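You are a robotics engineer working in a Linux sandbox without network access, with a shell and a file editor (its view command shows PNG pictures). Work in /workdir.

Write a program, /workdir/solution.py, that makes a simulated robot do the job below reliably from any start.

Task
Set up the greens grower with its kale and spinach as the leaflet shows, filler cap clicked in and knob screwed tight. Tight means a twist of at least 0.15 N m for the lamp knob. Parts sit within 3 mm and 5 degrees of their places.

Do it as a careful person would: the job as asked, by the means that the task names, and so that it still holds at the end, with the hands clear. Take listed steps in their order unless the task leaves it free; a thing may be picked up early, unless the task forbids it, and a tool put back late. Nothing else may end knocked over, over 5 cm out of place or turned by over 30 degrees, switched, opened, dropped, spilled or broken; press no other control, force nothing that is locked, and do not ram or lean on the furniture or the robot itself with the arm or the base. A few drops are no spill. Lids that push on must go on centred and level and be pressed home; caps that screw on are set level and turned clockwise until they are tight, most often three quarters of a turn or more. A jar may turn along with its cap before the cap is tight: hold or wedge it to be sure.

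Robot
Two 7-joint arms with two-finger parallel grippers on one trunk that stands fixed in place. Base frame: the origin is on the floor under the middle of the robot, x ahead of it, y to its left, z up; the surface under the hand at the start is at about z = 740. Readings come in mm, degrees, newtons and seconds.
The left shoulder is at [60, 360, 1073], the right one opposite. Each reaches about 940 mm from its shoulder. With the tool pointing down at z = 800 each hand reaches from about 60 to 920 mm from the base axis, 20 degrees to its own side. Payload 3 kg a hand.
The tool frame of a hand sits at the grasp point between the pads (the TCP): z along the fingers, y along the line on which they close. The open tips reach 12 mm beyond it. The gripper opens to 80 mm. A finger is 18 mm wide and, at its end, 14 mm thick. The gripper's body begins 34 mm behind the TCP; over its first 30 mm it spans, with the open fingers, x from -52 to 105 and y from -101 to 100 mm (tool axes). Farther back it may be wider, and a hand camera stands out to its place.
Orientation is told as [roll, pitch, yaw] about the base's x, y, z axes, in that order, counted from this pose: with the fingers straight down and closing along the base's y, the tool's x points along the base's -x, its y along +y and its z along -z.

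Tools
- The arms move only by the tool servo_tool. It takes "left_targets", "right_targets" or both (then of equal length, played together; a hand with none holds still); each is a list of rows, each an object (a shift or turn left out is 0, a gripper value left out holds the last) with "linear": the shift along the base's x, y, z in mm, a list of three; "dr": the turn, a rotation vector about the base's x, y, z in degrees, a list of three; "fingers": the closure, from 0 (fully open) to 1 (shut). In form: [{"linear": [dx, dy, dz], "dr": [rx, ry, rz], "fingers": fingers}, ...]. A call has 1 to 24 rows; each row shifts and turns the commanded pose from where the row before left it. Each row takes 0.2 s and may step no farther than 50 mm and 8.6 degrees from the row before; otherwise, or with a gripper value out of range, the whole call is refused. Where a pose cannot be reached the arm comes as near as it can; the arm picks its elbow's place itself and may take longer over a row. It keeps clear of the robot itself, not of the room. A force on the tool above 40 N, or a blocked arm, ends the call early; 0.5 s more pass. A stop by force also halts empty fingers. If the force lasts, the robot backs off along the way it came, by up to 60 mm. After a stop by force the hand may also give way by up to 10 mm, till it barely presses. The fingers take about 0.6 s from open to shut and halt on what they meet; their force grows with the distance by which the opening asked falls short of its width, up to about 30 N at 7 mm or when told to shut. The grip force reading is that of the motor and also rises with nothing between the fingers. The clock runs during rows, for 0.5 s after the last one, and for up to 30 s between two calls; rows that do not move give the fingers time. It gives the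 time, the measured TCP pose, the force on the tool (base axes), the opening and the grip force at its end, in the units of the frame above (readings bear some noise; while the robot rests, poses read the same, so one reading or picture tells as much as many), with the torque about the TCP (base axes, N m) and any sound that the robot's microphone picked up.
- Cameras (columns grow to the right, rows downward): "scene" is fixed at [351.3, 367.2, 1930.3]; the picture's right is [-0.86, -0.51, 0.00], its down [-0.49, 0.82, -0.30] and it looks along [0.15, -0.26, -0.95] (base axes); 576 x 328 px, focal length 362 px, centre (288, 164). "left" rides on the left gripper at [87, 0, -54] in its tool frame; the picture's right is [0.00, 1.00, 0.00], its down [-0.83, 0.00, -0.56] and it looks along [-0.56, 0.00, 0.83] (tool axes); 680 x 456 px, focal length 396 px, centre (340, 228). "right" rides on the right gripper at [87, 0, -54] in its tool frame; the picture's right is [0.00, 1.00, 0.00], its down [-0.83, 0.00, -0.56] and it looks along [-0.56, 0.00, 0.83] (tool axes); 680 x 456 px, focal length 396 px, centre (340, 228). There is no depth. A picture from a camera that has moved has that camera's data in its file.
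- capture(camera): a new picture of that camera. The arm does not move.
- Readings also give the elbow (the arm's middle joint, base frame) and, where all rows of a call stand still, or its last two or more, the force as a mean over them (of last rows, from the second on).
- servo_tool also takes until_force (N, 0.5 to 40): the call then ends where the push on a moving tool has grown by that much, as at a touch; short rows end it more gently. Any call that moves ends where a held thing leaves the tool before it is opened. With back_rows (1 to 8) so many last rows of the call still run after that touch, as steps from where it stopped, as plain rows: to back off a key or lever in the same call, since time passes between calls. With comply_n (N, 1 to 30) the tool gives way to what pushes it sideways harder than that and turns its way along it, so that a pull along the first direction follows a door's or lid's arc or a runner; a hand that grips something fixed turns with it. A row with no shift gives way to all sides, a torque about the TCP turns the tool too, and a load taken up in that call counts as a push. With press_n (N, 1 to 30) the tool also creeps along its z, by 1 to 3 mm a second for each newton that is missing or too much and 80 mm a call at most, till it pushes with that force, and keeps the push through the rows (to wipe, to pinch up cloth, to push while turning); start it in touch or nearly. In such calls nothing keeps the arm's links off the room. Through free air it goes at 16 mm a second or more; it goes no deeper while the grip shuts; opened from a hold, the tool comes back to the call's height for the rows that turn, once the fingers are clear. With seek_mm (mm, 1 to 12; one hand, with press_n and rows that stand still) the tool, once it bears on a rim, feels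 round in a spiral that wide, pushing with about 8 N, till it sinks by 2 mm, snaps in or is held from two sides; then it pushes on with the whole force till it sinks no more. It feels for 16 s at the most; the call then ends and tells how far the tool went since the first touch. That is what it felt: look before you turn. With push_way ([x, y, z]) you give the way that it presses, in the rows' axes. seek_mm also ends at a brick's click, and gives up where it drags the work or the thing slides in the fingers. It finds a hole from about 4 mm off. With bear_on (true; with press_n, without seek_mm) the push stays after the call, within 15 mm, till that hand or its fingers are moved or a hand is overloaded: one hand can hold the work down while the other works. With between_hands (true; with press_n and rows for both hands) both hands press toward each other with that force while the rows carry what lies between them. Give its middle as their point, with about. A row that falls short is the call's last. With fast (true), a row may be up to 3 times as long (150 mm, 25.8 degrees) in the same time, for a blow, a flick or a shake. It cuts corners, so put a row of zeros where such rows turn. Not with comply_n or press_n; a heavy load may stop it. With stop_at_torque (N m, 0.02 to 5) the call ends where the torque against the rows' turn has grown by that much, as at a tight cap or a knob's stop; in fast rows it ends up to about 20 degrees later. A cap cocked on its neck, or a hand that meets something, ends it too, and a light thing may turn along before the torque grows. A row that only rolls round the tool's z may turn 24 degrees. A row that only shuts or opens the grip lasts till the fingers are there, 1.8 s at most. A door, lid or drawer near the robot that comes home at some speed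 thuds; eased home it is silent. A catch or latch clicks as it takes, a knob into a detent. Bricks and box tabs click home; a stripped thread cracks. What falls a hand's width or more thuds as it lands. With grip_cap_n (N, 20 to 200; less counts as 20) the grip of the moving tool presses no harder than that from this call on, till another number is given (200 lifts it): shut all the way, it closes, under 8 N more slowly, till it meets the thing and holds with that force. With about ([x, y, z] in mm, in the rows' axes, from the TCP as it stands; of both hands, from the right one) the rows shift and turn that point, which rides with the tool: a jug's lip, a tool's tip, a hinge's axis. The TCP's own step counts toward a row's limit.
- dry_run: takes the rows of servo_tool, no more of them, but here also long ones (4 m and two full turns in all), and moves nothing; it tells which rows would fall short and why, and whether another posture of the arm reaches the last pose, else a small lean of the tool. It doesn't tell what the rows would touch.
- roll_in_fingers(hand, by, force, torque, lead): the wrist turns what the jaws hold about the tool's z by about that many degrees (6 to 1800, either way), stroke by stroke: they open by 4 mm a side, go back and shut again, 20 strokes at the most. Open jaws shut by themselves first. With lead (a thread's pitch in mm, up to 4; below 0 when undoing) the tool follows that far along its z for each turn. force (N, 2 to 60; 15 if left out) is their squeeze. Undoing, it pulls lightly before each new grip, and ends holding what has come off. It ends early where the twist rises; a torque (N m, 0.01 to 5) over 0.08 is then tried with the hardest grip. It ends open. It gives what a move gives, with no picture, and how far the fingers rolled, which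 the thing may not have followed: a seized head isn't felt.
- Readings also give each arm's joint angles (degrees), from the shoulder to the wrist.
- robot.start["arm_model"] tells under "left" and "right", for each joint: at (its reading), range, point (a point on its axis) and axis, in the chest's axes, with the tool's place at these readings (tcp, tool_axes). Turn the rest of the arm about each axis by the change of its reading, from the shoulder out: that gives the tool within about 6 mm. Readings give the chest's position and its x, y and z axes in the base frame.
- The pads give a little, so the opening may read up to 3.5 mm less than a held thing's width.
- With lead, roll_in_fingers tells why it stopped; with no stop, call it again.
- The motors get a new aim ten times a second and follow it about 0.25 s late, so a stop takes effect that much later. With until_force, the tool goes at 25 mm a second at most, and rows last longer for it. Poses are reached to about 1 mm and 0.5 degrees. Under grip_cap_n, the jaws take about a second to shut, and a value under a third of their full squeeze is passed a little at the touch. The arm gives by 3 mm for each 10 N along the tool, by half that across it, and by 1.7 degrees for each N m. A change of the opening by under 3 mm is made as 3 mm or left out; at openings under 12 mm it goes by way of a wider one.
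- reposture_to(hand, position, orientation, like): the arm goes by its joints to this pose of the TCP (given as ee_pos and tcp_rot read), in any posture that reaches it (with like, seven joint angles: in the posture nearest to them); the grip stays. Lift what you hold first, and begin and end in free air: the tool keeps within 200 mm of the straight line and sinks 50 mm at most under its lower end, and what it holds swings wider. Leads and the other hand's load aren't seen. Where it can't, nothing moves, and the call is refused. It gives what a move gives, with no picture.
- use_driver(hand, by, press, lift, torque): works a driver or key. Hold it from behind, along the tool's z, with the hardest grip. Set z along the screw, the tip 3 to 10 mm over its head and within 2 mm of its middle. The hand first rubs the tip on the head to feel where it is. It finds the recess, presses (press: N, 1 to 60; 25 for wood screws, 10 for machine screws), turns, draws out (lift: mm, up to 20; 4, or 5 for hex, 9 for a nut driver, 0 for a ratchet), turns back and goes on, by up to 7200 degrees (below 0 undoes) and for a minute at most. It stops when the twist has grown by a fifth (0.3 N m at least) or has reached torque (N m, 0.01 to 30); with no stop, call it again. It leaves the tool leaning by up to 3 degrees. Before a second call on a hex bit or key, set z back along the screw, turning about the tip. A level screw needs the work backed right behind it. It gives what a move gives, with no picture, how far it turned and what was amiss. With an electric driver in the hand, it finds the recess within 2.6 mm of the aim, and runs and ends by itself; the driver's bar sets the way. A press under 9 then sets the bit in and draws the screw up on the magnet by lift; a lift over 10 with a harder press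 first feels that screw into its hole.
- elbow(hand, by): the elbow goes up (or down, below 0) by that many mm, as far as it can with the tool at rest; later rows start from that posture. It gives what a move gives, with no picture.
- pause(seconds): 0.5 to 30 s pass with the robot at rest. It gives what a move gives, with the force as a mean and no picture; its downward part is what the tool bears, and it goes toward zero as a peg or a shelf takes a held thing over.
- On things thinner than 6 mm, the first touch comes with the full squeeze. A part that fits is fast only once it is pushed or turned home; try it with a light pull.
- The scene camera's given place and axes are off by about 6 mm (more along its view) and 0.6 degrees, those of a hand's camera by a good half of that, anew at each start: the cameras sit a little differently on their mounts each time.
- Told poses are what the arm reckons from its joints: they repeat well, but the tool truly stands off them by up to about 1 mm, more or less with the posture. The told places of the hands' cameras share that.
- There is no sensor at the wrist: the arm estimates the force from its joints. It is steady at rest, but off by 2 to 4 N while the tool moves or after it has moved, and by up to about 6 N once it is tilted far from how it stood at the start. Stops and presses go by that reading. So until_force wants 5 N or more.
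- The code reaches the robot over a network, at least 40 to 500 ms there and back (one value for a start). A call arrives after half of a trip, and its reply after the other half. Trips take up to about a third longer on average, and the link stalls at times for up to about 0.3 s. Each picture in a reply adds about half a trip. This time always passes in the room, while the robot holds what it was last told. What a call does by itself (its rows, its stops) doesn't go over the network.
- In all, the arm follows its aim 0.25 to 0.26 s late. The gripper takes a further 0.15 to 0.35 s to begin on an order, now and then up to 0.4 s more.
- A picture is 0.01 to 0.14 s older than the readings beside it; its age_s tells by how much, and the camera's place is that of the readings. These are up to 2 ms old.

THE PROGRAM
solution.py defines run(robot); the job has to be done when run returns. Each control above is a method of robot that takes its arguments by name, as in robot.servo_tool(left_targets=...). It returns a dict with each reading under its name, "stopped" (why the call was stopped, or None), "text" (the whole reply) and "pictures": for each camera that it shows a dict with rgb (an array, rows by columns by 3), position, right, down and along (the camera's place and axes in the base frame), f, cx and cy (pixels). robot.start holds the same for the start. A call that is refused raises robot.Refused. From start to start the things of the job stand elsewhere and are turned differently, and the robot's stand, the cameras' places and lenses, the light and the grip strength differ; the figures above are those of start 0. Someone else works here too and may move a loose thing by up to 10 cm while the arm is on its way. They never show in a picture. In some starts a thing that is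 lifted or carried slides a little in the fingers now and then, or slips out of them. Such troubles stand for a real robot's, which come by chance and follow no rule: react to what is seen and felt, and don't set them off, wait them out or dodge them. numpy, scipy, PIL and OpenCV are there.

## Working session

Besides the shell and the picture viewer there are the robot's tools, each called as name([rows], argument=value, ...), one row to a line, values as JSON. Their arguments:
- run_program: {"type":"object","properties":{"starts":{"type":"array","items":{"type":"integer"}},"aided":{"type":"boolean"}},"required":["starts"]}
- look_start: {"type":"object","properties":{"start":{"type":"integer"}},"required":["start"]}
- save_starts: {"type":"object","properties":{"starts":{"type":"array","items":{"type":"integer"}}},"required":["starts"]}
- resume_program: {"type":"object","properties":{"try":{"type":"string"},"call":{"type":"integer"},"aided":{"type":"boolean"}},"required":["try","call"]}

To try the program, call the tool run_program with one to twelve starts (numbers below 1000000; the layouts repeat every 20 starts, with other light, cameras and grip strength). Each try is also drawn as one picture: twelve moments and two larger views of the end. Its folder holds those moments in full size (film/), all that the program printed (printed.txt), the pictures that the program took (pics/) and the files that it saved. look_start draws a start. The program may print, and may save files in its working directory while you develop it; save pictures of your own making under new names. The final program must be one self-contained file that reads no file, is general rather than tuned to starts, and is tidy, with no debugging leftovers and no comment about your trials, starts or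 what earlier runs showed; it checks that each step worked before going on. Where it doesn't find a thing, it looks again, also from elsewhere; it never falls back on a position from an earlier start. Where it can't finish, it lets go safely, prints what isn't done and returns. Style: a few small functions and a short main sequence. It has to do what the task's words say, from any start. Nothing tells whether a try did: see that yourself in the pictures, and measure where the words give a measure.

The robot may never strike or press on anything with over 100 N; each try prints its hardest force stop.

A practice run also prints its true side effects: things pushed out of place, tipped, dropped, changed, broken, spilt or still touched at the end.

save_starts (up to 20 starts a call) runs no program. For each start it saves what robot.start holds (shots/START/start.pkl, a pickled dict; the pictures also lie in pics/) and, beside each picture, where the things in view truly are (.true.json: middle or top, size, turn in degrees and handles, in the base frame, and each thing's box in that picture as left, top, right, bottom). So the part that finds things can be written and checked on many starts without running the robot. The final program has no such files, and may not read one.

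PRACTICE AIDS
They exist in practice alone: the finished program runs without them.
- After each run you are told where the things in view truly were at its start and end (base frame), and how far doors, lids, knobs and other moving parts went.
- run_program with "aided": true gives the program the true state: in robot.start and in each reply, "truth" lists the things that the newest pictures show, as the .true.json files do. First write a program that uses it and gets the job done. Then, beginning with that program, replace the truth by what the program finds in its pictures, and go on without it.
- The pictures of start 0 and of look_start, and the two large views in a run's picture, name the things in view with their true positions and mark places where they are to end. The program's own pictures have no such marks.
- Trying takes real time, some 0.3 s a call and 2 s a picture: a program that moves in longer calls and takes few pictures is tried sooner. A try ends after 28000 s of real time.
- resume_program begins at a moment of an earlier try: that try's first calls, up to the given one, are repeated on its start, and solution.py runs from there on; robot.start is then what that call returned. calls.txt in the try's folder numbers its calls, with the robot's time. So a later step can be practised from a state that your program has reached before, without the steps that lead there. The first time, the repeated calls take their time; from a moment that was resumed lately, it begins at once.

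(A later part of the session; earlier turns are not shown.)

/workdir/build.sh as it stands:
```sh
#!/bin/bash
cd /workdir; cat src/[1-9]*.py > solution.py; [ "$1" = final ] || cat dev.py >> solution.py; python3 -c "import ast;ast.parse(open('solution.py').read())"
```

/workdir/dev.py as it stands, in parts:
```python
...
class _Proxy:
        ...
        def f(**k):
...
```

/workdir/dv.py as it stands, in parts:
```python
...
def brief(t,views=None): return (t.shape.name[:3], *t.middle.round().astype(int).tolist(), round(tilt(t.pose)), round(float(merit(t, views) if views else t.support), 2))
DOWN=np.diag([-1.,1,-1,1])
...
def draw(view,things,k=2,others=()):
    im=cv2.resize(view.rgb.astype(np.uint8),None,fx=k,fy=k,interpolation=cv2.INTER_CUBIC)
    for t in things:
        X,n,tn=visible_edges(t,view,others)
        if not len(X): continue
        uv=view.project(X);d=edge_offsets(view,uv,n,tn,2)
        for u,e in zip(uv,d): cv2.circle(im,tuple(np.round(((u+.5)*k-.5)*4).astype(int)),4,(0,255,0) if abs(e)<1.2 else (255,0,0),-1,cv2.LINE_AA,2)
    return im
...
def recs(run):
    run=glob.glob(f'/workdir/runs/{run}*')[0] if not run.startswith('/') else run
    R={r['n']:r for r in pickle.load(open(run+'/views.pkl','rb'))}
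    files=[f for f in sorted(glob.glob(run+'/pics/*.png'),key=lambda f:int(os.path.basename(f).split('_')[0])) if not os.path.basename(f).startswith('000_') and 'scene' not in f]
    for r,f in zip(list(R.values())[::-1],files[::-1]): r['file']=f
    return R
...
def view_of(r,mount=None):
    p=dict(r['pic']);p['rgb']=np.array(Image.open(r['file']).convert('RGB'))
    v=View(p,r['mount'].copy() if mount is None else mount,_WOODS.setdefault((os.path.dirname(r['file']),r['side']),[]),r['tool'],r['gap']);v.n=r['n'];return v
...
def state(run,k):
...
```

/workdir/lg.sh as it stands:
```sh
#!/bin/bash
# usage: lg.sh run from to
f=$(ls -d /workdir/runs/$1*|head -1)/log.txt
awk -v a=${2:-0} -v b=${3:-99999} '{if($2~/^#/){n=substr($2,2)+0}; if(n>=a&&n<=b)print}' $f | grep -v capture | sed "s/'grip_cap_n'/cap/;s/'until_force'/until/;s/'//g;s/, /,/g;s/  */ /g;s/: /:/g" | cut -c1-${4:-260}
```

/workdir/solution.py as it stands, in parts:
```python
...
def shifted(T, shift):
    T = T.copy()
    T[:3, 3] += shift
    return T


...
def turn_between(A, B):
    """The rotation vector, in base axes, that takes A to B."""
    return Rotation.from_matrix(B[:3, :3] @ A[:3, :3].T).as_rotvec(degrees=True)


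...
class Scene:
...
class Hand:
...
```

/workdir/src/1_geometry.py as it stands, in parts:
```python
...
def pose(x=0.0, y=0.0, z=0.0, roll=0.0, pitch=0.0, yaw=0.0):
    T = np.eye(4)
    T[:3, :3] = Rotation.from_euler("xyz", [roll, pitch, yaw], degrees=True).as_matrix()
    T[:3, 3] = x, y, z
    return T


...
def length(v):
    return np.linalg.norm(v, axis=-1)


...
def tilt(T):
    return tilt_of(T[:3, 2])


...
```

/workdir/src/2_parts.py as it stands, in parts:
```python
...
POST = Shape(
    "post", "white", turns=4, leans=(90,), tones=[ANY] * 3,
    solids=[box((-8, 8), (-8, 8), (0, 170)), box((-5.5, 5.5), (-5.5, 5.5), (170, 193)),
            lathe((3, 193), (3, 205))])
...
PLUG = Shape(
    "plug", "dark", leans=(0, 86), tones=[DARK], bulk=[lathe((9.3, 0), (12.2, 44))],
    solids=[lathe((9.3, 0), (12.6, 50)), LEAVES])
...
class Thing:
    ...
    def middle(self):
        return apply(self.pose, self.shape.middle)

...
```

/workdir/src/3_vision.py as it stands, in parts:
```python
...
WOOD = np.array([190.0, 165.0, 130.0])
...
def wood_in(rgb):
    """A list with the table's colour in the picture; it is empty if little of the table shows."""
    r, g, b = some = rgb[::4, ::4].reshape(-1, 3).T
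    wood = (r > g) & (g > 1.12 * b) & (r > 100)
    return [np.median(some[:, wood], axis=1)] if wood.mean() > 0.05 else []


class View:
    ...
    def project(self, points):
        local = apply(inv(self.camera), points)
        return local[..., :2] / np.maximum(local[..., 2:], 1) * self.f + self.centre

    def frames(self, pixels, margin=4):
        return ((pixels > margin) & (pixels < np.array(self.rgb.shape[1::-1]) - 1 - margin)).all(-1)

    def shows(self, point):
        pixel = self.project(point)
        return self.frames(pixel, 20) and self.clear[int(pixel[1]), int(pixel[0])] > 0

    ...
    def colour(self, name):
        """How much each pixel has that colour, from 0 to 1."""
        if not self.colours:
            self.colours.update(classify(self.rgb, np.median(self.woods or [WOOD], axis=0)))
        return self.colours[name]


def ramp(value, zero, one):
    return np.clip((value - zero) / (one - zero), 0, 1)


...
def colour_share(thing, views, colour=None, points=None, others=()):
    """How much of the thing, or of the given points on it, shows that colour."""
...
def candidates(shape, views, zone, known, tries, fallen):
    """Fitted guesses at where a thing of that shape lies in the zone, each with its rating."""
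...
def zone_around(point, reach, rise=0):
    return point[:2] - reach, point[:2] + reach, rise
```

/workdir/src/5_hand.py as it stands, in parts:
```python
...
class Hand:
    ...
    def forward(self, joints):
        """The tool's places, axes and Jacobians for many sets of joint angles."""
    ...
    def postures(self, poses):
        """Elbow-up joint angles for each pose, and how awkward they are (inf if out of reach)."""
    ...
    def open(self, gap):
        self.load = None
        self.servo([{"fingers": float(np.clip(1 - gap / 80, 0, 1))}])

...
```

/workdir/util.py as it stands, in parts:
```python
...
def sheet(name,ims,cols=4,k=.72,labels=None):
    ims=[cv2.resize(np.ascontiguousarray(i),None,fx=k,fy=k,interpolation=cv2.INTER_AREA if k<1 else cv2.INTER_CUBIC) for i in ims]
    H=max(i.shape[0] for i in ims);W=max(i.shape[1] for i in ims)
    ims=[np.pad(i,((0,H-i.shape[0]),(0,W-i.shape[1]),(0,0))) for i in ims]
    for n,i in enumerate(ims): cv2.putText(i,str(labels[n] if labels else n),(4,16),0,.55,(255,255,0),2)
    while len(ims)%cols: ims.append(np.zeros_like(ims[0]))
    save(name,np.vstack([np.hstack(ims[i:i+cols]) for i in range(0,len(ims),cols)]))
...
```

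```bash
cd /workdir; ./lg.sh 019_start66 452 468 220; echo; ./lg.sh 019_start66 600 662 200; cat runs/019_start66/calls.txt | sed -n 340,343p | cut -c1-300
```

```text
924 fit dome [452] d [ 0.12 -0.03 0. ] [-0.1 -0.1 0. ] sup 0.80
924 seated dome [ 0.1 -0.1 0. ] 0.2 0.8 0.4
924 STEP 11 dome after call 450
924 plan dome [2,17,6]
925 #453 servo r {n:2,d:[0.0,0.0,59.7]} [602.3,160.0,944.3] [-0.1,0.0,34.4] F [-0.2,0.4,1.0] g 51.5 0.1 
927 #454 repos r {} [640.1,-126.3,944.1] [0.0,-0.1,11.0] F [0.0,0.4,0.3] g 51.5 0.1 
929 #455 servo r {n:1,d:[0,0,0],f:0.33} [640.4,-126.2,944.2] [0.0,-0.1,11.0] F [0.0,0.3,0.2] g 54.6 0.0 
930 #456 servo r {n:4,d:[0.0,0.0,-120.1]} [641.1,-125.8,825.3] [0.0,-0.1,11.0] F [-0.1,0.9,1.5] g 54.6 0.1 
930 fit dome [457] d [ 0.26 -0.22 0.14] [-0. -0. -0.1] sup 0.95
932 #458 servo r {n:1,d:[0.3,-0.2,-29.9]} [640.9,-125.6,794.9] [0.0,-0.1,11.0] F [-0.5,-0.4,-0.2] g 54.6 0.1 
933 #459 servo r {until:8,n:6,d:[0.0,0.0,-30.0]} [641.3,-125.9,764.6] [-0.1,-0.1,11.0] F [0.3,0.7,0.5] g 54.6 0.0 
935 #460 servo r {cap:20,n:2,d:[0,0,0],f:1.0} [641.0,-126.1,765.1] [-0.1,-0.1,11.0] F [0.6,0.8,0.2] g 41.7 18.0 
936 #461 servo r {n:3,d:[0.0,0.0,30.0]} [640.3,-126.3,794.5] [0.0,-0.1,11.0] F [0.5,-0.3,0.7] g 41.7 18.5 
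938 #462 servo r {n:4,d:[0.0,0.0,150.0]} [640.2,-126.3,944.6] [0.0,0.0,11.0] F [-0.2,0.1,0.8] g 41.7 18.3 
940 #463 repos r {} [543.1,145.9,944.6] [-0.1,-0.1,54.6] F [0.4,-0.5,0.7] g 41.7 17.4 
940 fit dome [464] d [-0.07 0.81 0.17] [-0. 0.1 0. ] sup 0.92
940 fit deck [464] d [ 0.17 -0.19 -0.09] [-0. 0. -0.] sup 0.83
941 #465 servo r {n:2,d:[0.8,-0.7,-77.4]} [544.5,144.8,867.6] [-0.2,-0.2,54.6] F [0.1,-0.9,0.7] g 41.7 18.4 
941 fit dome [466] d [-0.07 0.05 0.11] [ 0. -0. -0.] sup 0.97
941 fit deck [466] d [-0.07 0.13 -0.06] [-0. 0. 0.1] sup 0.43
941 MISHAP the grower is not where it was
943 #467 servo r {n:2,d:[0.0,0.0,77.4]} [544.5,144.4,944.4] [-0.2,-0.1,54.6] F [0.7,-0.5,1.2] g 41.7 17.9 
944 #468 repos r {} [640.9,-127.6,944.3] [-0.2,-0.2,10.8] F [0.2,-0.1,0.2] g 41.7 17.8 

1196 #601 repos l {} [760.9,477.9,948.0] [0.0,8.0,-75.0] F [-0.3,-1.0,-0.2] g 80.0 0.0 
1196 inspect (pos,773,431,753,87,0.7) []
1201 #603 repos l {} [532.4,399.4,1113.4] [0.1,10.1,0.2] F [1.4,0.7,-0.7] g 80.0 0.2 
1203 #605 repos l {} [566.6,99.2,1111.9] [0.0,15.0,0.1] F [-0.8,0.8,-1.4] g 80.0 0.0 
1206 #607 repos l {} [373.0,119.3,1098.7] [-0.2,21.8,0.0] F [1.3,1.7,-1.3] g 80.0 0.1 
1209 #609 repos l {} [639.9,314.4,1100.4] [-0.2,8.0,-90.1] F [-0.4,0.3,0.4] g 80.0 0.2 
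1214 #611 repos l {} [619.9,236.9,1100.6] [-0.2,7.9,79.8] F [0.6,2.2,0.2] g 80.0 0.0 
1214 stock [(pos,457,488,763,90,0.75)]
1248 #613 repos l {} [409.7,475.3,959.0] [-0.1,8.0,14.9] F [1.1,-1.2,-0.5] g 80.0 0.0 
1252 #615 repos l {} [480.9,529.7,959.0] [0.0,8.2,-119.9] F [0.3,-0.2,-0.2] g 80.0 0.1 
1258 #617 repos l {} [456.0,438.8,958.7] [0.0,8.0,90.0] F [0.5,0.9,0.2] g 80.0 0.1 
1258 inspect (pos,457,488,763,90,0.76) [(pos,457,487,764,90,0.86)]
1263 #619 repos l {} [439.7,113.5,1015.5] [-0.2,-0.1,30.1] F [-0.2,0.0,0.1] g 80.0 0.1 
1267 #621 repos l {} [509.3,235.8,1015.4] [-0.1,0.0,-90.1] F [0.4,1.7,0.1] g 80.0 0.1 
1267 fit deck [620,622] d [-0.2 0.04 0.08] [-0. 0. -0.] sup 0.64
1267 fit tank [620,622] d [ 0.1 -0.12 0.07] [-0. -0. 0.] sup 1.00
1267 plan post [115]
1271 #623 repos l {} [460.4,461.3,939.0] [-0.1,34.1,-81.6] F [-0.6,-0.5,0.6] g 80.0 0.1 
1272 #624 servo l {n:1,d:[0,0,0],f:0.67} [460.6,460.9,939.2] [-0.1,34.2,-81.6] F [-0.6,-0.6,0.6] g 26.5 0.0 
1274 #625 servo l {n:3,d:[0.0,0.0,-102.7]} [460.6,461.0,837.0] [-0.1,34.3,-81.6] F [0.1,1.9,-0.2] g 26.5 0.1 
1274 fit post [626] d [-0.8 0.48 -0.06] [-0.6 -0.1 -0.1] sup 0.94
1275 #627 servo l {n:1,d:[-0.9,0.6,-29.8]} [459.5,461.8,806.6] [-0.1,33.5,-81.6] F [0.1,-0.7,0.8] g 26.5 0.0 
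1277 #628 servo l {until:8,n:6,d:[0.0,0.0,-30.0]} [460.1,462.0,777.1] [-0.1,33.5,-81.7] F [0.0,0.4,0.4] g 26.5 0.0 
1278 #629 servo l {cap:200,n:2,d:[0,0,0],f:1.0} [460.0,462.1,777.2] [-0.1,33.5,-81.6] F [-0.4,0.2,1.0] g 15.2 30.6 
1280 #630 servo l {n:3,d:[0.0,0.0,30.0]} [459.4,461.4,806.6] [-0.1,33.4,-81.6] F [-0.1,0.8,-0.6] g 15.2 30.5 
1281 #631 servo l {n:4,d:[0.0,0.0,132.7]} [459.3,461.4,939.9] [-0.2,33.4,-81.7] F [0.1,-0.2,-1.4] g 15.2 31.1 
1285 #632 repos l {} [542.3,81.9,1042.6] [-0.2,-55.8,-164.9] F [1.2,0.3,-1.5] g 15.2 30.9 
1287 #633 servo l {n:3,d:[0.0,0.0,-90.2]} [542.8,81.8,952.5] [-0.1,-55.9,-165.0] F [2.6,1.5,-0.3] g 15.2 31.1 
1290 #634 repos r {} [379.4,-8.2,1058.1] [-0.1,-8.1,30.0] F [-0.3,0.6,0.7] g 42.1 0.1 
1291 #635 servo r {n:1,d:[0,0,0],f:0.0} [379.2,-8.2,1058.1] [-0.1,-8.0,30.0] F [-0.7,0.7,0.7] g 80.0 0.1 
1291 #637 REFUSED reposture_to it found no way there; nothing moved [407.0,202.0,1058.0] [-0.0,-8.0,-45.0] [61.0,22.0,-0.0,91.0,-8.0,70.0,108.0]
1295 #638 repos r {} [575.6,-89.5,1057.8] [0.0,-7.9,104.9] F [-1.9,0.4,0.4] g 80.0 0.0 
1298 #640 repos r {} [379.8,-540.2,1060.2] [0.2,-0.2,-0.1] F [-0.3,1.0,0.0] g 80.0 0.0 
1298 fit post [636,639] d [-0.52 -0.43 1.3 ] [ 0. 1. -0.1] sup 0.62
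1298 fit post [636,639] d [-0.33 -0.46 1.47] [ 0. 0.9 -0.1] sup 0.78
1298 SLID? post 3 0 0.68
1298 fit post [636,639] d [-1.23 -0.54 0.72] [ 0. 1. -0.2] sup 0.53
1298 fit post [636,639] d [-0.77 -0.52 0.96] [-0. 1. -0.] sup 0.45
1298 fit post [636,639] d [-0.28 -0.48 1.19] [-0.1 1. 0.1] sup 0.40
1298 fit post [636,639] d [ 0.96 -0.16 1.44] [-0.4 -0.6 1.9] sup 0.42
1298 fit post [636,639] d [-1.11 -1.1 1.52] [ 0.1 -4.3 -0.7] sup 0.51
1298 fit post [636,639] d [-0.51 0.42 -0.26] [-0.2 2. 0.9] sup 0.26
1298 fit post [636,639] d [-1.4 -1.85 1.51] [ 0.2 -3.3 -2.4] sup 0.27
1298 fit post [636,639] d [-0.77 -0.27 -0.03] [-0.4 -0.3 1.8] sup 0.44
1298 fit post [636,639] d [-4.21 -0.56 2.95] [ 0.1 -6.8 -0.2] sup 0.78
1298 fit post [636,639] d [-0.52 -0.18 -1.12] [-0.2 3.6 1. ] sup 0.25
1298 fit post [636,639] d [-0.68 -1.96 0.85] [ 0.2 -3.5 -1.7] sup 0.27
1298 fit post [636,639] d [-1.03 -0.39 -0.66] [-0.4 0.2 1.7] sup 0.36
1298 fit post [636,639] d [-3.13 -0.58 3.34] [ 0. -6.7 -0. ] sup 0.47
1298 fit post [636,639] d [ 0.47 -0.26 -0.64] [-0.2 2.2 1.1] sup 0.26
1298 fit post [636,639] d [-1.31 -1.66 0.95] [ 0.1 -1.5 -1.9] sup 0.24
1298 fit deck [636,639] d [0.23 0.84 0.08] [ 0. 0. -0.3] sup 0.83
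1298 fit tank [636,639] d [ 0.31 -0.12 -0.08] [ 0. 0. -0.] sup 0.71
1300 #641 servo l {n:2,d:[2.1,0.6,-14.8]} [544.2,82.4,937.5] [-0.2,-56.5,-165.4] F [0.7,2.3,-1.0] g 15.2 31.6 
1303 #642 servo l {until:6,n:13,d:[0.0,0.0,-51.0]} [544.2,82.5,887.8] [-0.3,-56.6,-165.3] F [1.4,2.4,2.9] g 15.2 31.6 
1303 depth post [-0.53 -0.53 -3.53]
1305 #643 servo l {n:6,d:[0.0,0.0,50.0]} [544.4,83.2,936.4] [-0.2,-56.5,-165.3] F [2.4,1.9,0.5] g 15.2 31.2 
1306 #644 servo l {n:1,d:[0.0,0.0,19.0]} [544.1,82.9,956.0] [-0.3,-56.4,-165.3] F [2.3,0.5,-3.3] g 15.2 30.9 
1309 #645 repos r {} [379.0,-7.5,1058.3] [0.0,-8.1,29.8] F [0.0,0.9,1.0] g 80.0 0.0 
1312 #647 repos r {} [575.8,-89.3,1058.1] [0.1,-7.7,105.1] F [-0.3,0.0,-0.5] g 80.0 0.2 
1316 #649 repos r {} [379.9,-540.2,1060.3] [-0.2,-0.1,-0.2] F [-0.2,0.4,0.2] g 80.0 0.2 
1316 fit post [646,648] d [-0.75 0.41 -0.64] [ 0.1 0.1 -0.2] sup 0.51
1316 fit post [646,648] d [0.44 0.42 0.18] [ 0. 0.1 -0.2] sup 0.73
1316 SLID? post 3 0 0.63
1316 fit post [646,648] d [-0.88 0.27 -0.82] [ 0.1 0.1 -0.3] sup 0.70
1316 fit post [646,648] d [-0.67 0.21 -0.74] [ 0. 0.1 -0.2] sup 0.40
1316 fit post [646,648] d [ 0.08 0.11 -0.22] [-0.1 0.1 0.2] sup 0.44
1316 fit post [646,648] d [-0.87 1.56 2.09] [-0.2 2.1 0.9] sup 0.39
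1316 fit post [646,648] d [-2.25 0.37 3.04] [ 0.1 -7.7 -0.2] sup 0.56
1316 fit post [646,648] d [-1.14 0.99 0.14] [-0.3 1.9 1.1] sup 0.26
1316 fit post [646,648] d [-0.77 -1.73 -0.68] [ 0.1 -2.4 -1.9] sup 0.29
1316 fit post [646,648] d [-1.46 1.48 1.78] [-0.2 1.7 1. ] sup 0.38
1316 fit post [646,648] d [-3.4 0.23 2.16] [ 0.1 -7.6 -0.3] sup 0.66
1316 fit post [646,648] d [-1.25 0.36 -1.13] [-0.3 2. 1.2] sup 0.19
1316 fit post [646,648] d [-0.02 -1.37 0.62] [ 0.2 -4. -1.7] sup 0.28
1316 fit post [646,648] d [-1.78 1.29 1.35] [-0.2 1.7 1. ] sup 0.35
1316 fit post [646,648] d [-2.16 -0.13 1.51] [ 0.1 -6.4 -0.1] sup 0.45
1316 fit post [646,648] d [-0.43 -0.1 -1.49] [-0.3 3.9 1.2] sup 0.22
1316 fit post [646,648] d [-1.22 -1.09 0.69] [ 0.2 -2.2 -2. ] sup 0.29
1316 fit deck [646,648] d [-0.22 -0.18 0.08] [-0. 0. 0.] sup 0.82
1316 fit tank [646,648] d [ 0.04 0.09 -0.05] [ 0. 0. -0.1] sup 0.82
1317 #650 servo l {n:2,d:[-0.3,0.4,-14.6]} [544.2,82.6,941.2] [0.5,-56.8,-165.9] F [1.6,1.6,0.7] g 15.2 31.0 
1321 #651 servo l {until:6,n:13,d:[0.0,0.0,-51.0]} [544.0,83.0,890.0] [0.4,-56.8,-165.9] F [1.7,2.0,-0.9] g 15.2 31.3 
1321 depth post [-0.4 -0.4 -4.73]
1323 #652 servo l {n:6,d:[0.0,0.0,50.0]} [544.0,83.7,939.7] [0.4,-56.8,-165.9] F [2.0,2.2,-1.9] g 15.2 30.8 
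1324 #653 servo l {n:1,d:[0.0,0.0,19.0]} [543.9,83.4,958.5] [0.4,-56.8,-165.8] F [1.1,1.7,-3.0] g 15.2 30.9 
1327 #654 repos r {} [379.1,-7.1,1058.4] [-0.1,-8.2,30.0] F [-0.5,-0.2,1.2] g 80.0 0.1 
1331 #656 repos r {} [575.1,-89.2,1058.1] [-0.1,-7.9,105.0] F [-0.7,-0.1,0.0] g 80.0 0.1 
1334 #658 repos r {} [380.0,-540.4,1059.9] [0.1,-0.2,-0.3] F [-0.3,0.9,0.8] g 80.0 0.1 
1334 fit post [655,657] d [-0.52 0.17 -0.54] [ 0. 0.4 -0.2] sup 0.52
1334 fit post [655,657] d [ 0.28 0.2 -0.03] [ 0. 0.3 -0.2] sup 0.74
1334 SLID? post 3 0 0.64
1334 fit post [655,657] d [-0.79 0.1 -0.85] [ 0.1 0.4 -0.2] sup 0.58
1334 fit post [655,657] d [-0.19 0.04 -0.46] [-0. 0.4 0. ] sup 0.44
1334 fit post [655,657] d [0.94 0.15 0.26] [-0.1 0.3 0.1] sup 0.48
1334 fit post [655,657] d [-0.23 1.42 1.8 ] [-0.2 2.5 1. ] sup 0.39
1334 fit post [655,657] d [-3.84 0.01 1.57] [ 0.1 -6.5 -0.4] sup 0.64
1334 fit post [655,657] d [-0.9 0.45 -0.72] [-0.3 2.9 1. ] sup 0.23
1334 fit post [655,657] d [-0.35 -1.84 -1.54] [ 0.1 -1.3 -2.1] sup 0.27
1334 fit post [655,657] d [-1.03 1.09 -0.3 ] [-0.3 0.9 1.4] sup 0.40
1334 fit post [655,657] d [-3.31 -0.02 2.5 ] [ 0.1 -7.1 -0.2] sup 0.62
1334 fit post [655,657] d [-0.27 0.27 -1.94] [-0.2 4.9 1.2] sup 0.28
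1334 fit post [655,657] d [-0.7 -1.26 1.6 ] [ 0.2 -2.6 -1.9] sup 0.28
1334 fit post [655,657] d [-1.47 1.1 -0.33] [-0.2 2.8 1. ] sup 0.34
1334 fit post [655,657] d [-1.94 -0.42 1.9 ] [ 0.1 -5. -0.2] sup 0.36
1334 fit post [655,657] d [ 1.57 1.02 -0.7 ] [-0.1 2.8 0.6] sup 0.24
1334 fit post [655,657] d [-1.47 -1.36 1.26] [ 0.1 -3.1 -1.6] sup 0.26
1334 fit deck [655,657] d [ 0.46 -0.23 0.03] [-0. -0. -0.] sup 0.84
1334 fit tank [655,657] d [ 0.1 0.08 -0.03] [ 0. 0. -0.1] sup 0.77
1336 #659 servo l {n:2,d:[0.4,0.1,-14.9]} [544.2,83.1,943.7] [0.4,-56.8,-165.9] F [0.1,1.1,-1.1] g 15.2 31.1 
1339 #660 servo l {until:6,n:13,d:[0.0,0.0,-51.0]} [544.0,83.0,893.6] [0.4,-56.8,-165.9] F [0.8,1.7,-1.4] g 15.2 30.9 
1339 depth post [-0.76 -0.46 -4.19]
1341 #661 servo l {n:6,d:[0.0,0.0,50.0]} [544.8,83.3,943.2] [1.0,-57.1,-166.8] F [2.5,1.7,-3.0] g 15.2 31.1 
1341 MISHAP the post does not go in
1343 #662 servo l {n:6,d:[0.0,0.0,220.2]} [544.5,83.5,1163.3] [0.4,-57.1,-166.3] F [2.2,1.5,-1.6] g 15.2 31.2 
340 715.9 s servo_tool
341 717.4 s servo_tool
342 718.6 s reposture_to
343 720.2 s servo_tool
```

```bash
cd /workdir; cat > b1.py <<'E'
from dv import *
import sys
R=recs('019_start66')
ims=[]
for n in (636,639):
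    r=R[n];v=view_of(r);f=r['fits'][0]
    for T in (f['before'],):
        t=Thing(POST,T);c=v.project(t.middle).astype(int)
        im=draw(v,[t],3);raw=cv2.resize(v.rgb.astype(np.uint8),None,fx=3,fy=3,interpolation=cv2.INTER_CUBIC)
        x0=np.clip(c[0]-75,0,530)*3;y0=np.clip(c[1]-130,0,196)*3
        ims+=[raw[y0:y0+780,x0:x0+450],im[y0:y0+780,x0:x0+450]]
sheet('a',ims,4,1)
E
python3 b1.py
```

```text
(no output)
```

View /workdir/v/a.png

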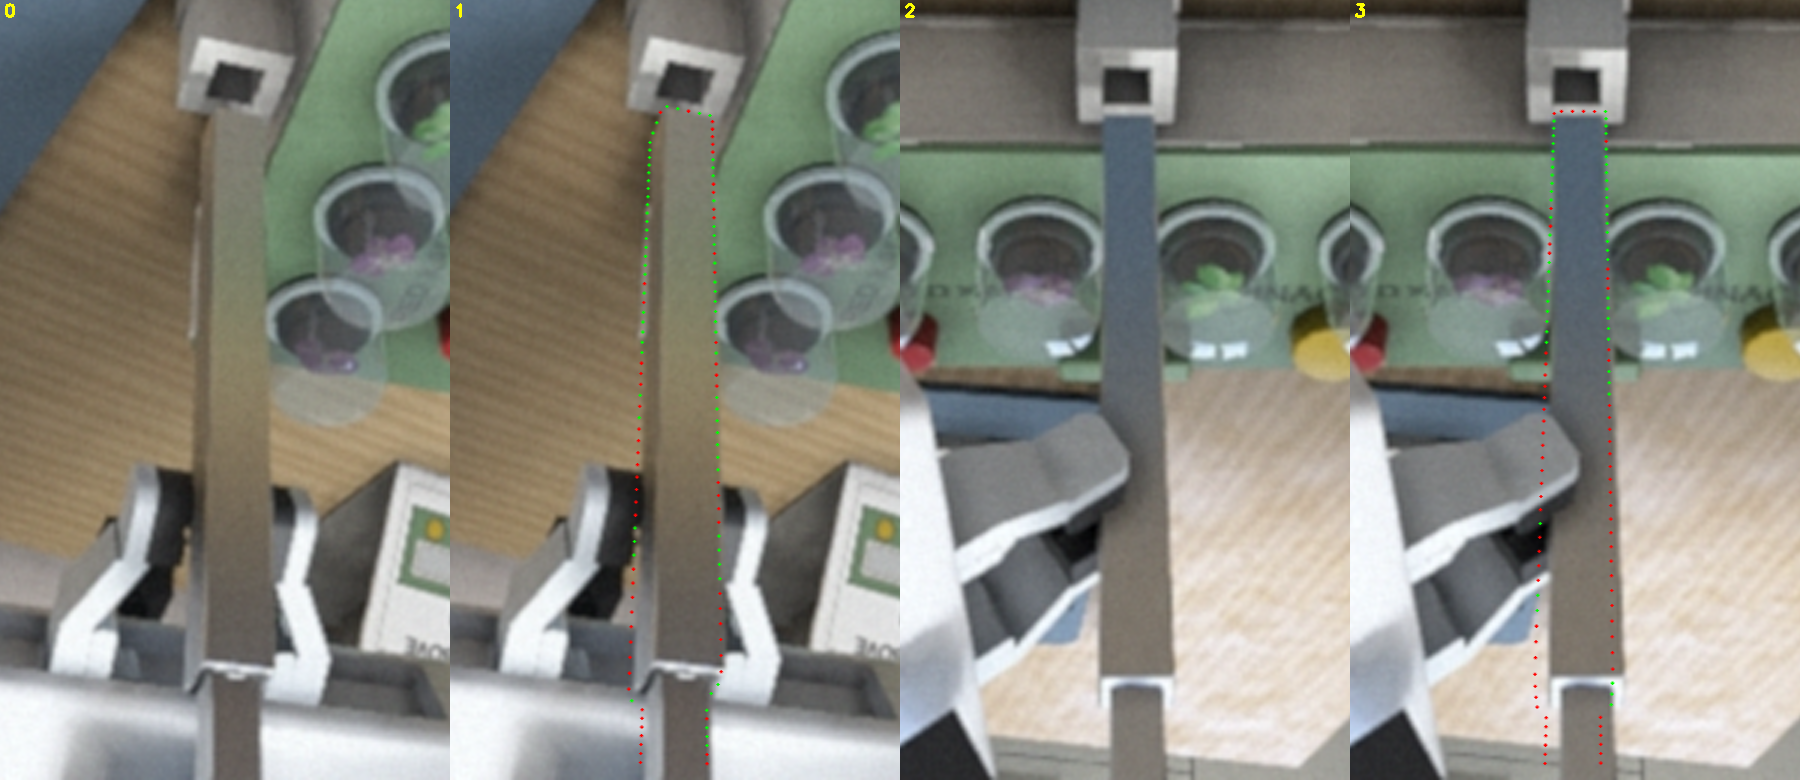

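```bash
cd /workdir; cat > b4.py <<'E'
from dv import *
import re,sys
for run in sorted(glob.glob('runs/01[3-9]_start*')):
    if not os.path.exists(run+'/state00.z'): continue
    sc,L,R=state(os.path.basename(run),0);H={'l':L,'r':R};last={};J={}
    for h in H.values(): h.refused=[]
    worst=[]
    lines=open(run+'/log.txt').read().split('\n')
    for l in lines:
        m=re.search(r'#(\d+) (repos|servo|roll_) (\w) \{.*?\} (\[.*?\]) (\[.*?\])',l)
        ref=re.search(r'#(\d+) REFUSED.*moved (\[.*?\]) (\[.*?\]) (\[.*?\])',l)
        if ref:
            g=pose(*eval(ref[2]),*eval(ref[3]))@DOWN;q=np.array(eval(ref[4]))
            s=min('lr',key=lambda s:length(H[s].forward(q[None])[0][0]-g[:3,3]))
        elif m:
            s=m[3];g=pose(*eval(m[4]),*eval(m[5]))@DOWN
        else: continue
        if s in last and (ref or m[2]=='repos' and (tilt(g)<130 or tilt(last[s])<130)):
            h=H[s];qs,c=h.postures([last[s],g]);q1=q if ref else qs[1]
            t=np.linspace(0,1,21)[:,None];P=h.forward(qs[0]*(1-t)+q1*t)[0];a,b=P[0],P[-1]
            u=np.clip((P-a)@(b-a)/max(length(b-a)**2,1),0,1)[:,None]
            print(run[5:],(ref or m)[1],'REF' if ref else 'ok ',s,'off',round(length(P-a-u*(b-a)).max()),'sink',round(min(a[2],b[2])-P[:,2].min()),*([qs[0].round().astype(int),q1.round().astype(int),g[:3,3].round()] if ref else []))
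        if m: last[s]=g
E
python3 b4.py
```

```text
013_start44 361 ok  l off 40 sink 3
013_start44 374 ok  l off 32 sink 13
013_start50 389 ok  l off 66 sink 4
013_start50 393 ok  l off 65 sink 4
013_start50 427 ok  l off 65 sink 4
013_start50 431 ok  l off 65 sink 4
013_start50 493 ok  l off 66 sink 3
013_start50 497 ok  l off 65 sink 4
013_start50 531 ok  l off 65 sink 4
013_start50 535 ok  l off 65 sink 4
013_start50 569 ok  l off 66 sink 4
013_start50 573 ok  l off 65 sink 4
013_start50 607 ok  l off 66 sink 4
013_start50 611 ok  l off 65 sink 4
013_start61 221 ok  r off 70 sink 5
013_start61 225 ok  r off 70 sink 5
013_start61 255 ok  r off 69 sink 5
013_start61 259 ok  r off 69 sink 5
013_start61 289 ok  r off 69 sink 5
013_start61 293 ok  r off 69 sink 5
013_start61 323 ok  r off 69 sink 5
013_start61 327 ok  r off 69 sink 5
013_start61 357 ok  r off 69 sink 5
013_start61 361 ok  r off 69 sink 5
013_start61 391 ok  r off 69 sink 4
013_start61 395 ok  r off 69 sink 5
013_start61 425 ok  r off 69 sink 5
013_start61 429 ok  r off 69 sink 5
016_start63 452 ok  l off 79 sink 10
016_start63 454 REF r off 98 sink 0 [-29 -32   0 151   0  61 -30] [ 47  -9   0 132  -7  51  52] [ 414.    4. 1058.]
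016_start63 455 REF r off 128 sink 0 [-29 -32   0 151   0  61 -30] [ 52   7   0 112  -9  60  87] [ 438.   91. 1058.]
016_start63 461 ok  l off 61 sink 7
016_start65 85 REF l off 120 sink 0 [-29 -32   0 151   0  60 -29] [ 49   9   0 117 -10  53  85] [ 457.  -66. 1011.]
019_start66 342 REF r off 54 sink 8 [  17   54    0   55    0   72 -158] [ 35  14   2 134 117  73  28] [429. 102. 992.]
019_start66 369 REF r off 48 sink 17 [  17   53    0   57    0   70 -156] [ 29  22   3 122  95  85  35] [433. 103. 993.]
019_start66 418 ok  r off 41 sink 16
019_start66 430 ok  r off 13 sink 0
019_start66 632 ok  l off 48 sink 0
019_start66 637 REF r off 19 sink 0 [ 48 -15   0 139  -3  48  21] [ 61  22   0  91  -8  70 108] [ 407.  202. 1058.]
019_start66 663 ok  l off 44 sink 0
019_start66 693 ok  l off 43 sink 0
019_start66 722 ok  l off 44 sink 0
019_start66 752 ok  l off 44 sink 0
019_start66 781 ok  l off 43 sink 0
019_start66 811 ok  l off 43 sink 0
019_start66 840 ok  l off 44 sink 0
019_start66 896 ok  l off 43 sink 0
019_start66 918 ok  l off 16 sink 0
019_start67 275 ok  r off 22 sink 8
019_start67 288 ok  r off 70 sink 17
019_start67 427 ok  l off 53 sink 0
019_start67 440 ok  l off 46 sink 0
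019_start69 220 REF r off 47 sink 10 [ 30   6   0 134 -19  40  94] [ 60  61  -5  55 -52 114 -52] [560.  76. 955.]
019_start69 269 ok  r off 43 sink 26
019_start69 282 ok  r off 39 sink 0
```

```bash
cd /workdir; ./build.sh final; cat >> solution.py <<'E'

def run(robot):
    sc=Scene();R=Hand(robot,'right',sc) if 'arm_model' in robot.start else None
    print(robot.start['text'][:900])
    here=pose(*robot.start['right_ee_pos'],*robot.start['right_tcp_rot'])@DOWN
    goal=pose(429,102,992,-16,89,-101)@DOWN;like=[35,14,2,134,117,73,28]
    def dry(a,b):
        r=robot.dry_run(right_targets=[{'linear':(b-a)[:3,3].tolist(),'dr':turn_between(a,b).tolist()}]);print('DRY',r['text'][:600])
    def rep(name,T,like=None):
        ang=Rotation.from_matrix((T@DOWN)[:3,:3]).as_euler('xyz',degrees=True)
        try:
            r=robot.reposture_to(hand='right',position=T[:3,3].tolist(),orientation=ang.tolist(),**({'like':like} if like else {}))
            print(name,'ok',r['right_ee_pos'],r['right_tcp_rot'],r['right_joint angles']);return pose(*r['right_ee_pos'],*r['right_tcp_rot'])@DOWN
        except robot.Refused as e: print(name,'refused',e)
    dry(here,goal)
    rep('direct',goal,like)
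    a=rep('mid',pose(520,0,1000,0,0,-90)@DOWN)
    if a is not None: dry(a,goal)
    rep('goal',goal,like)
    a=rep('45',pose(429,102,1000,0,45,-85)@DOWN)
    rep('goal',goal,like)
    a=rep('70',pose(429,102,1000,0,70,-85)@DOWN)
    if a is not None: dry(a,goal)
    rep('goal',goal,like)
    rep('goal nolike',goal)
    rep('goal x+60',shifted(goal,[60,0,0]),like)
    rep('goal y-60',shifted(goal,[0,-60,0]),like)
    rep('goal',goal,like)
E
```

```text
(no output)
```

resume_program(try="019_start66", call=341)

```text
start 66: the program ran to its end; ended at 744 s after 14 calls; force stops 0; side effects: grower spinach c is still touched; picture: runs/020_start66/film.png
truly, at the start (base frame, mm): grower tank middle [613.0, 201.0, 775.0], turned -169.0 degrees; water pump middle [713.0, 18.0, 771.0], turned -90.0 degrees; planting deck middle [669.0, 516.0, 765.0], turned -82.0 degrees; net basket middle [493.0, 18.0, 774.0], turned -90.0 degrees; kale plug middle [571.0, -147.0, 773.0], turned -23.0 degrees; clear dome middle [641.0, 18.0, 767.0], turned -90.0 degrees; net basket middle [493.0, -54.0, 774.0], turned -90.0 degrees; kale plug middle [567.0, 18.0, 773.0], turned -90.0 degrees; clear dome middle [641.0, -54.0, 767.0], turned -90.0 degrees; net basket middle [493.0, -126.0, 774.0], turned -90.0 degrees; spinach plug middle [784.0, -133.0, 751.0], turned -96.0 degrees; clear dome middle [641.0, -126.0, 767.0], turned -90.0 degrees; net basket middle [373.0, -2.0, 766.0], turned 82.0 degrees; spinach plug middle [588.0, -60.0, 773.0], turned 120.0 degrees; clear dome middle [585.0, -245.0, 765.0], turned -78.0 degrees; water gauge middle [713.0, -198.0, 784.0], turned -90.0 degrees
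truly, at the end (base frame, mm): grower tank middle [515.0, 138.0, 775.0], turned -165.0 degrees; water pump middle [504.0, 179.0, 770.0], turned 15.0 degrees; planting deck middle [511.0, 155.0, 820.0], turned -165.0 degrees; net basket middle [544.0, 145.0, 801.0], turned -79.0 degrees; kale plug middle [544.0, 145.0, 804.0], turned 15.0 degrees; clear dome middle [641.0, 18.0, 767.0], turned -90.0 degrees; net basket middle [487.0, 129.0, 801.0], turned -73.0 degrees; kale plug middle [602.0, 159.0, 804.0], turned -96.0 degrees; clear dome middle [641.0, -54.0, 767.0], turned -90.0 degrees; net basket middle [603.0, 160.0, 801.0], turned -85.0 degrees; spinach plug middle [425.0, 116.0, 974.0], turned -22.0 degrees; clear dome middle [641.0, -126.0, 767.0], turned -90.0 degrees; net basket middle [428.0, 115.0, 801.0], turned 89.0 degrees; spinach plug middle [486.0, 129.0, 804.0], turned 143.0 degrees; lamp post middle [458.0, 487.0, 763.0], turned 31.0 degrees; lamp hood middle [539.0, 497.0, 760.0], turned -82.0 degrees
time_s: 717.4
left_ee_pos: [380.9, 539.7, 1060.0]
left_tcp_rot: [-0.1, 0.2, -0.1]
left_wrist_force: [-0.2, -0.3, 0.0]
left_moment: [-0.08, 0.12, -0.05]
left_finger_gap: 80.0
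left_finger_force: 0.1
left_joint angles: [-29.2, -31.4, -0.1, 151.1, -0.1, 60.5, -29.3]
left_elbow: [-22.1, 313.9, 1386.2]
right_ee_pos: [805.8, -129.3, 934.6]
right_tcp_rot: [0.0, -0.7, 174.6]
right_wrist_force: [-0.1, -0.5, 0.1]
right_moment: [-0.01, -0.02, -0.02]
right_finger_gap: 23.8
right_finger_force: 18.1
right_joint angles: [16.2, 54.4, 1.8, 54.7, -1.3, 71.6, -157.0]
right_elbow: [351.8, -273.0, 1190.0]
right joints allow a turn about the tool's z of: [290.0, -60.0]
chest position: [0.1, 0.0, 1073.1]
chest axes: [[1.0, 0.0, -0.0001], [0.0, 1.0, 0.0001], [0.0001, -0.0001, 1.0]]
DRY every row is in reach
direct refused it found no way there; nothing moved
mid ok [520.2, 0.4, 1000.8] [-0.1, -0.2, -90.1] [-28.9, 32.0, 74.7, 113.8, -35.4, 62.2, -208.2]
DRY right hand would fall short: row 1 (row 1: joint 2, 7 at its end (1 is at the shoulder); short by 11.0 mm and 8.0 degrees; another posture of the arm reaches the last pose)
goal ok [429.7, 101.9, 993.0] [-17.4, 89.0, -102.4] [32.7, 14.5, 3.6, 134.0, 116.4, 72.7, 27.8]
45 ok [429.3, 102.2, 1000.9] [0.0, 45.3, -84.9] [42.3, 5.6, 5.6, 129.6, 73.0, 32.6, 72.3]
goal ok [429.3, 102.1, 992.8] [-6.5, 88.9, -91.3] [31.4, 14.5, 4.9, 134.0, 116.1, 72.4, 27.6]
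70 ok [429.4, 102.3, 1000.0] [0.1, 70.2, -84.8] [50.5, 8.0, -9.7, 132.4, 105.9, 53.2, 41.3]
DRY every row is in reach
goal ok [429.2, 101.8, 991.7] [-26.1, 88.9, -111.0] [33.6, 14.5, 2.6, 134.1, 116.5, 73.0, 28.0]
goal nolike ok [429.2, 101.8, 991.8] [-23.5, 88.8, -108.5] [33.6, 14.5, 2.6, 134.1, 116.5, 72.9, 28.0]
goal x+60 ok [489.6, 101.7, 991.5] [-23.0, 88.8, -108.0] [35.1, 20.7, -3.1, 124.8, 112.9, 74.9, 32.5]
goal y-60 ok [428.8, 42.0, 991.6] [-23.4, 88.8, -108.4] [32.9, 10.4, -3.8, 140.5, 111.2, 78.1, 27.8]
goal ok [428.7, 101.7, 991.5] [-23.3, 88.8, -108.3] [36.2, 14.5, 0.0, 134.2, 116.8, 73.4, 28.2]
```

```bash
cd /workdir; grep -B7 "^551 inspect" runs/019_start66/log.txt | cut -c1-100; grep -B7 "^695 inspect" runs/019_start66/log.txt | cut -c1-100; cat > b5.py <<'E'
from dv import *
import dv,sys
R=recs('019_start66');sc,L,Rt=state('019_start66',251);mid=np.array([793,-128.])
print([brief(t) for t in sc.loose if t.shape is PLUG])
sc.loose=[t for t in sc.loose if length(t.middle[:2]-mid)>25]
ns=list(map(int,sys.argv[1:]));V=[view_of(R[n]) for n in ns]
C=sorted(candidates(PLUG,V,zone_around(mid,57,0),sc.things,(3,20),True),key=lambda p:-p[0])
for r,t in C[:6]: print(round(r,2),brief(t),round(colour_share(t,V),2),round(t.greenness,2),round(t.bottom,1))
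ims=[]
for v in V:
    c=v.project(np.array([793,-128,752.])).astype(int);s=np.s_[max(0,c[1]-70):c[1]+70,max(0,c[0]-70):c[0]+70]
    ims+=[v.rgb[s].astype(np.uint8),(np.dstack([v.colour('dark'),v.colour('leaf'),v.colour('mat')])[s]*255).astype(np.uint8)]
sheet('a',ims,6,2)
E
```

```text
513 stock [('plu', 793, -127, 752, 88, 0.74, 0.24)]
544    #288 repos r {} [746.1, -139.7, 947.4] [0.0, 8.0, 15.0] F [0.1, 0.0, 0.3] g 80.0 0.1  
544    #289 capture right
547    #290 repos r {} [793.6, -176.1, 947.1] [0.1, 7.8, 90.0] F [-0.9, 0.0, 0.6] g 80.0 0.1  
547    #291 capture right
551    #292 repos r {} [769.4, -85.1, 946.6] [0.2, 7.9, -60.0] F [0.1, 0.5, -1.2] g 80.0 0.0  
551    #293 capture right
551 inspect ('plu', 793, -127, 752, 88, 0.92, 0.24) []
684    #326 repos l {} [380.2, 539.9, 1060.7] [-0.1, 0.2, 0.0] F [1.0, -0.6, -0.5] g 80.0 0.1  
687    #327 repos r {} [746.2, -139.7, 947.2] [-0.1, 8.2, 15.0] F [-0.1, -0.5, 0.2] g 80.0 0.1  
687    #328 capture right
690    #329 repos r {} [792.8, -175.9, 947.2] [0.2, 7.9, 90.2] F [-1.3, -0.3, 0.2] g 80.0 0.0  
690    #330 capture right
695    #331 repos r {} [768.9, -85.3, 946.8] [0.2, 8.1, -59.9] F [-0.3, 0.4, 0.7] g 80.0 0.0  
695    #332 capture right
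695 inspect ('plu', 793, -128, 752, 87, 0.91, 0.22) [('plu', 803, -128, 752, 89, 0.49, 0.15)]
```

```bash
cd /workdir; python3 b5.py 289 291 293
```

```text
[]
0.39 ('plu', 801, -128, 753, 90, 0.54) 0.79 0.21 739.6
0.24 ('plu', 803, -128, 753, 87, 0.54) 0.78 0.11 741.6
0.17 ('plu', 801, -134, 763, 115, 0.3) 0.61 0.24 738.8
0.12 ('plu', 799, -135, 764, 122, 0.3) 0.59 0.24 737.5
0.06 ('plu', 790, -129, 753, 90, 0.39) 0.8 0.0 739.5
0.04 ('plu', 790, -129, 752, 90, 0.41) 0.81 0.0 739.0
```

View /workdir/v/a.png

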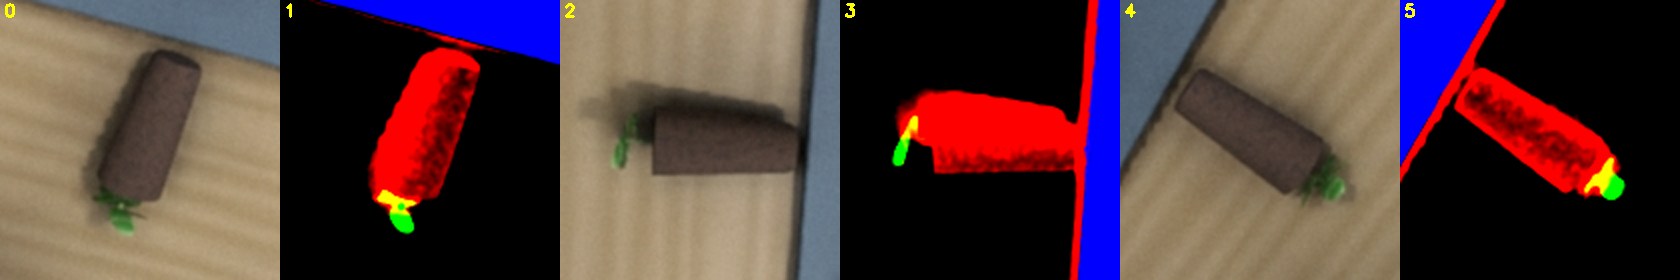

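```bash
cd /workdir; cat > b6.py <<'E'
from dv import *
import dv,sys
ims=[];labs=[]
def peat(v):
    rgb=v.rgb;usual=np.median(v.woods or [WOOD],axis=0)
    gain = WOOD / usual * usual[1] / (wood_in(rgb) or [usual])[0][1]
    r, g, b = cv2.split(np.log(cv2.GaussianBlur(rgb, (0, 0), 0.7) * gain.astype(np.float32) + 8))
    warm, cool, light = r - g, b - g, np.maximum(np.maximum(r, g), b) - np.log(198.0).item()
    return ramp(warm+cool,-0.04,0.03)*ramp(warm,.02,.09)*ramp(light,-.25,-.42)*ramp(cool,.16,.08),warm,cool,light
for run in sorted(glob.glob('runs/01[369]_start*')):
    run=os.path.basename(run);R=recs(run);sc,L,Rt=state(run,0)
    V=[view_of(r) for n,r in list(R.items())[:20] if r['side']=='right']
    pl=sorted([t for t in sc.loose if t.shape is PLUG],key=lambda t:-tilt(t.pose))[0]
    W=[v for v in V[3:] if v.frames(v.project(pl.middle),70) and v.shows(pl.middle)]
    for v in W[:1]+W[-1:]:
        c=v.project(pl.middle).astype(int);s=np.s_[max(0,c[1]-60):c[1]+60,max(0,c[0]-70):c[0]+70]
        p=peat(v)
        ims+=[v.rgb[s].astype(np.uint8),(np.dstack([v.colour('dark'),p[0],0*p[0]])[s]*255).astype(np.uint8)];labs+=[run[-2:],'']
sheet('a',ims,12,1.1,labs)
E
python3 b6.py
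```

```text
(no output)
```

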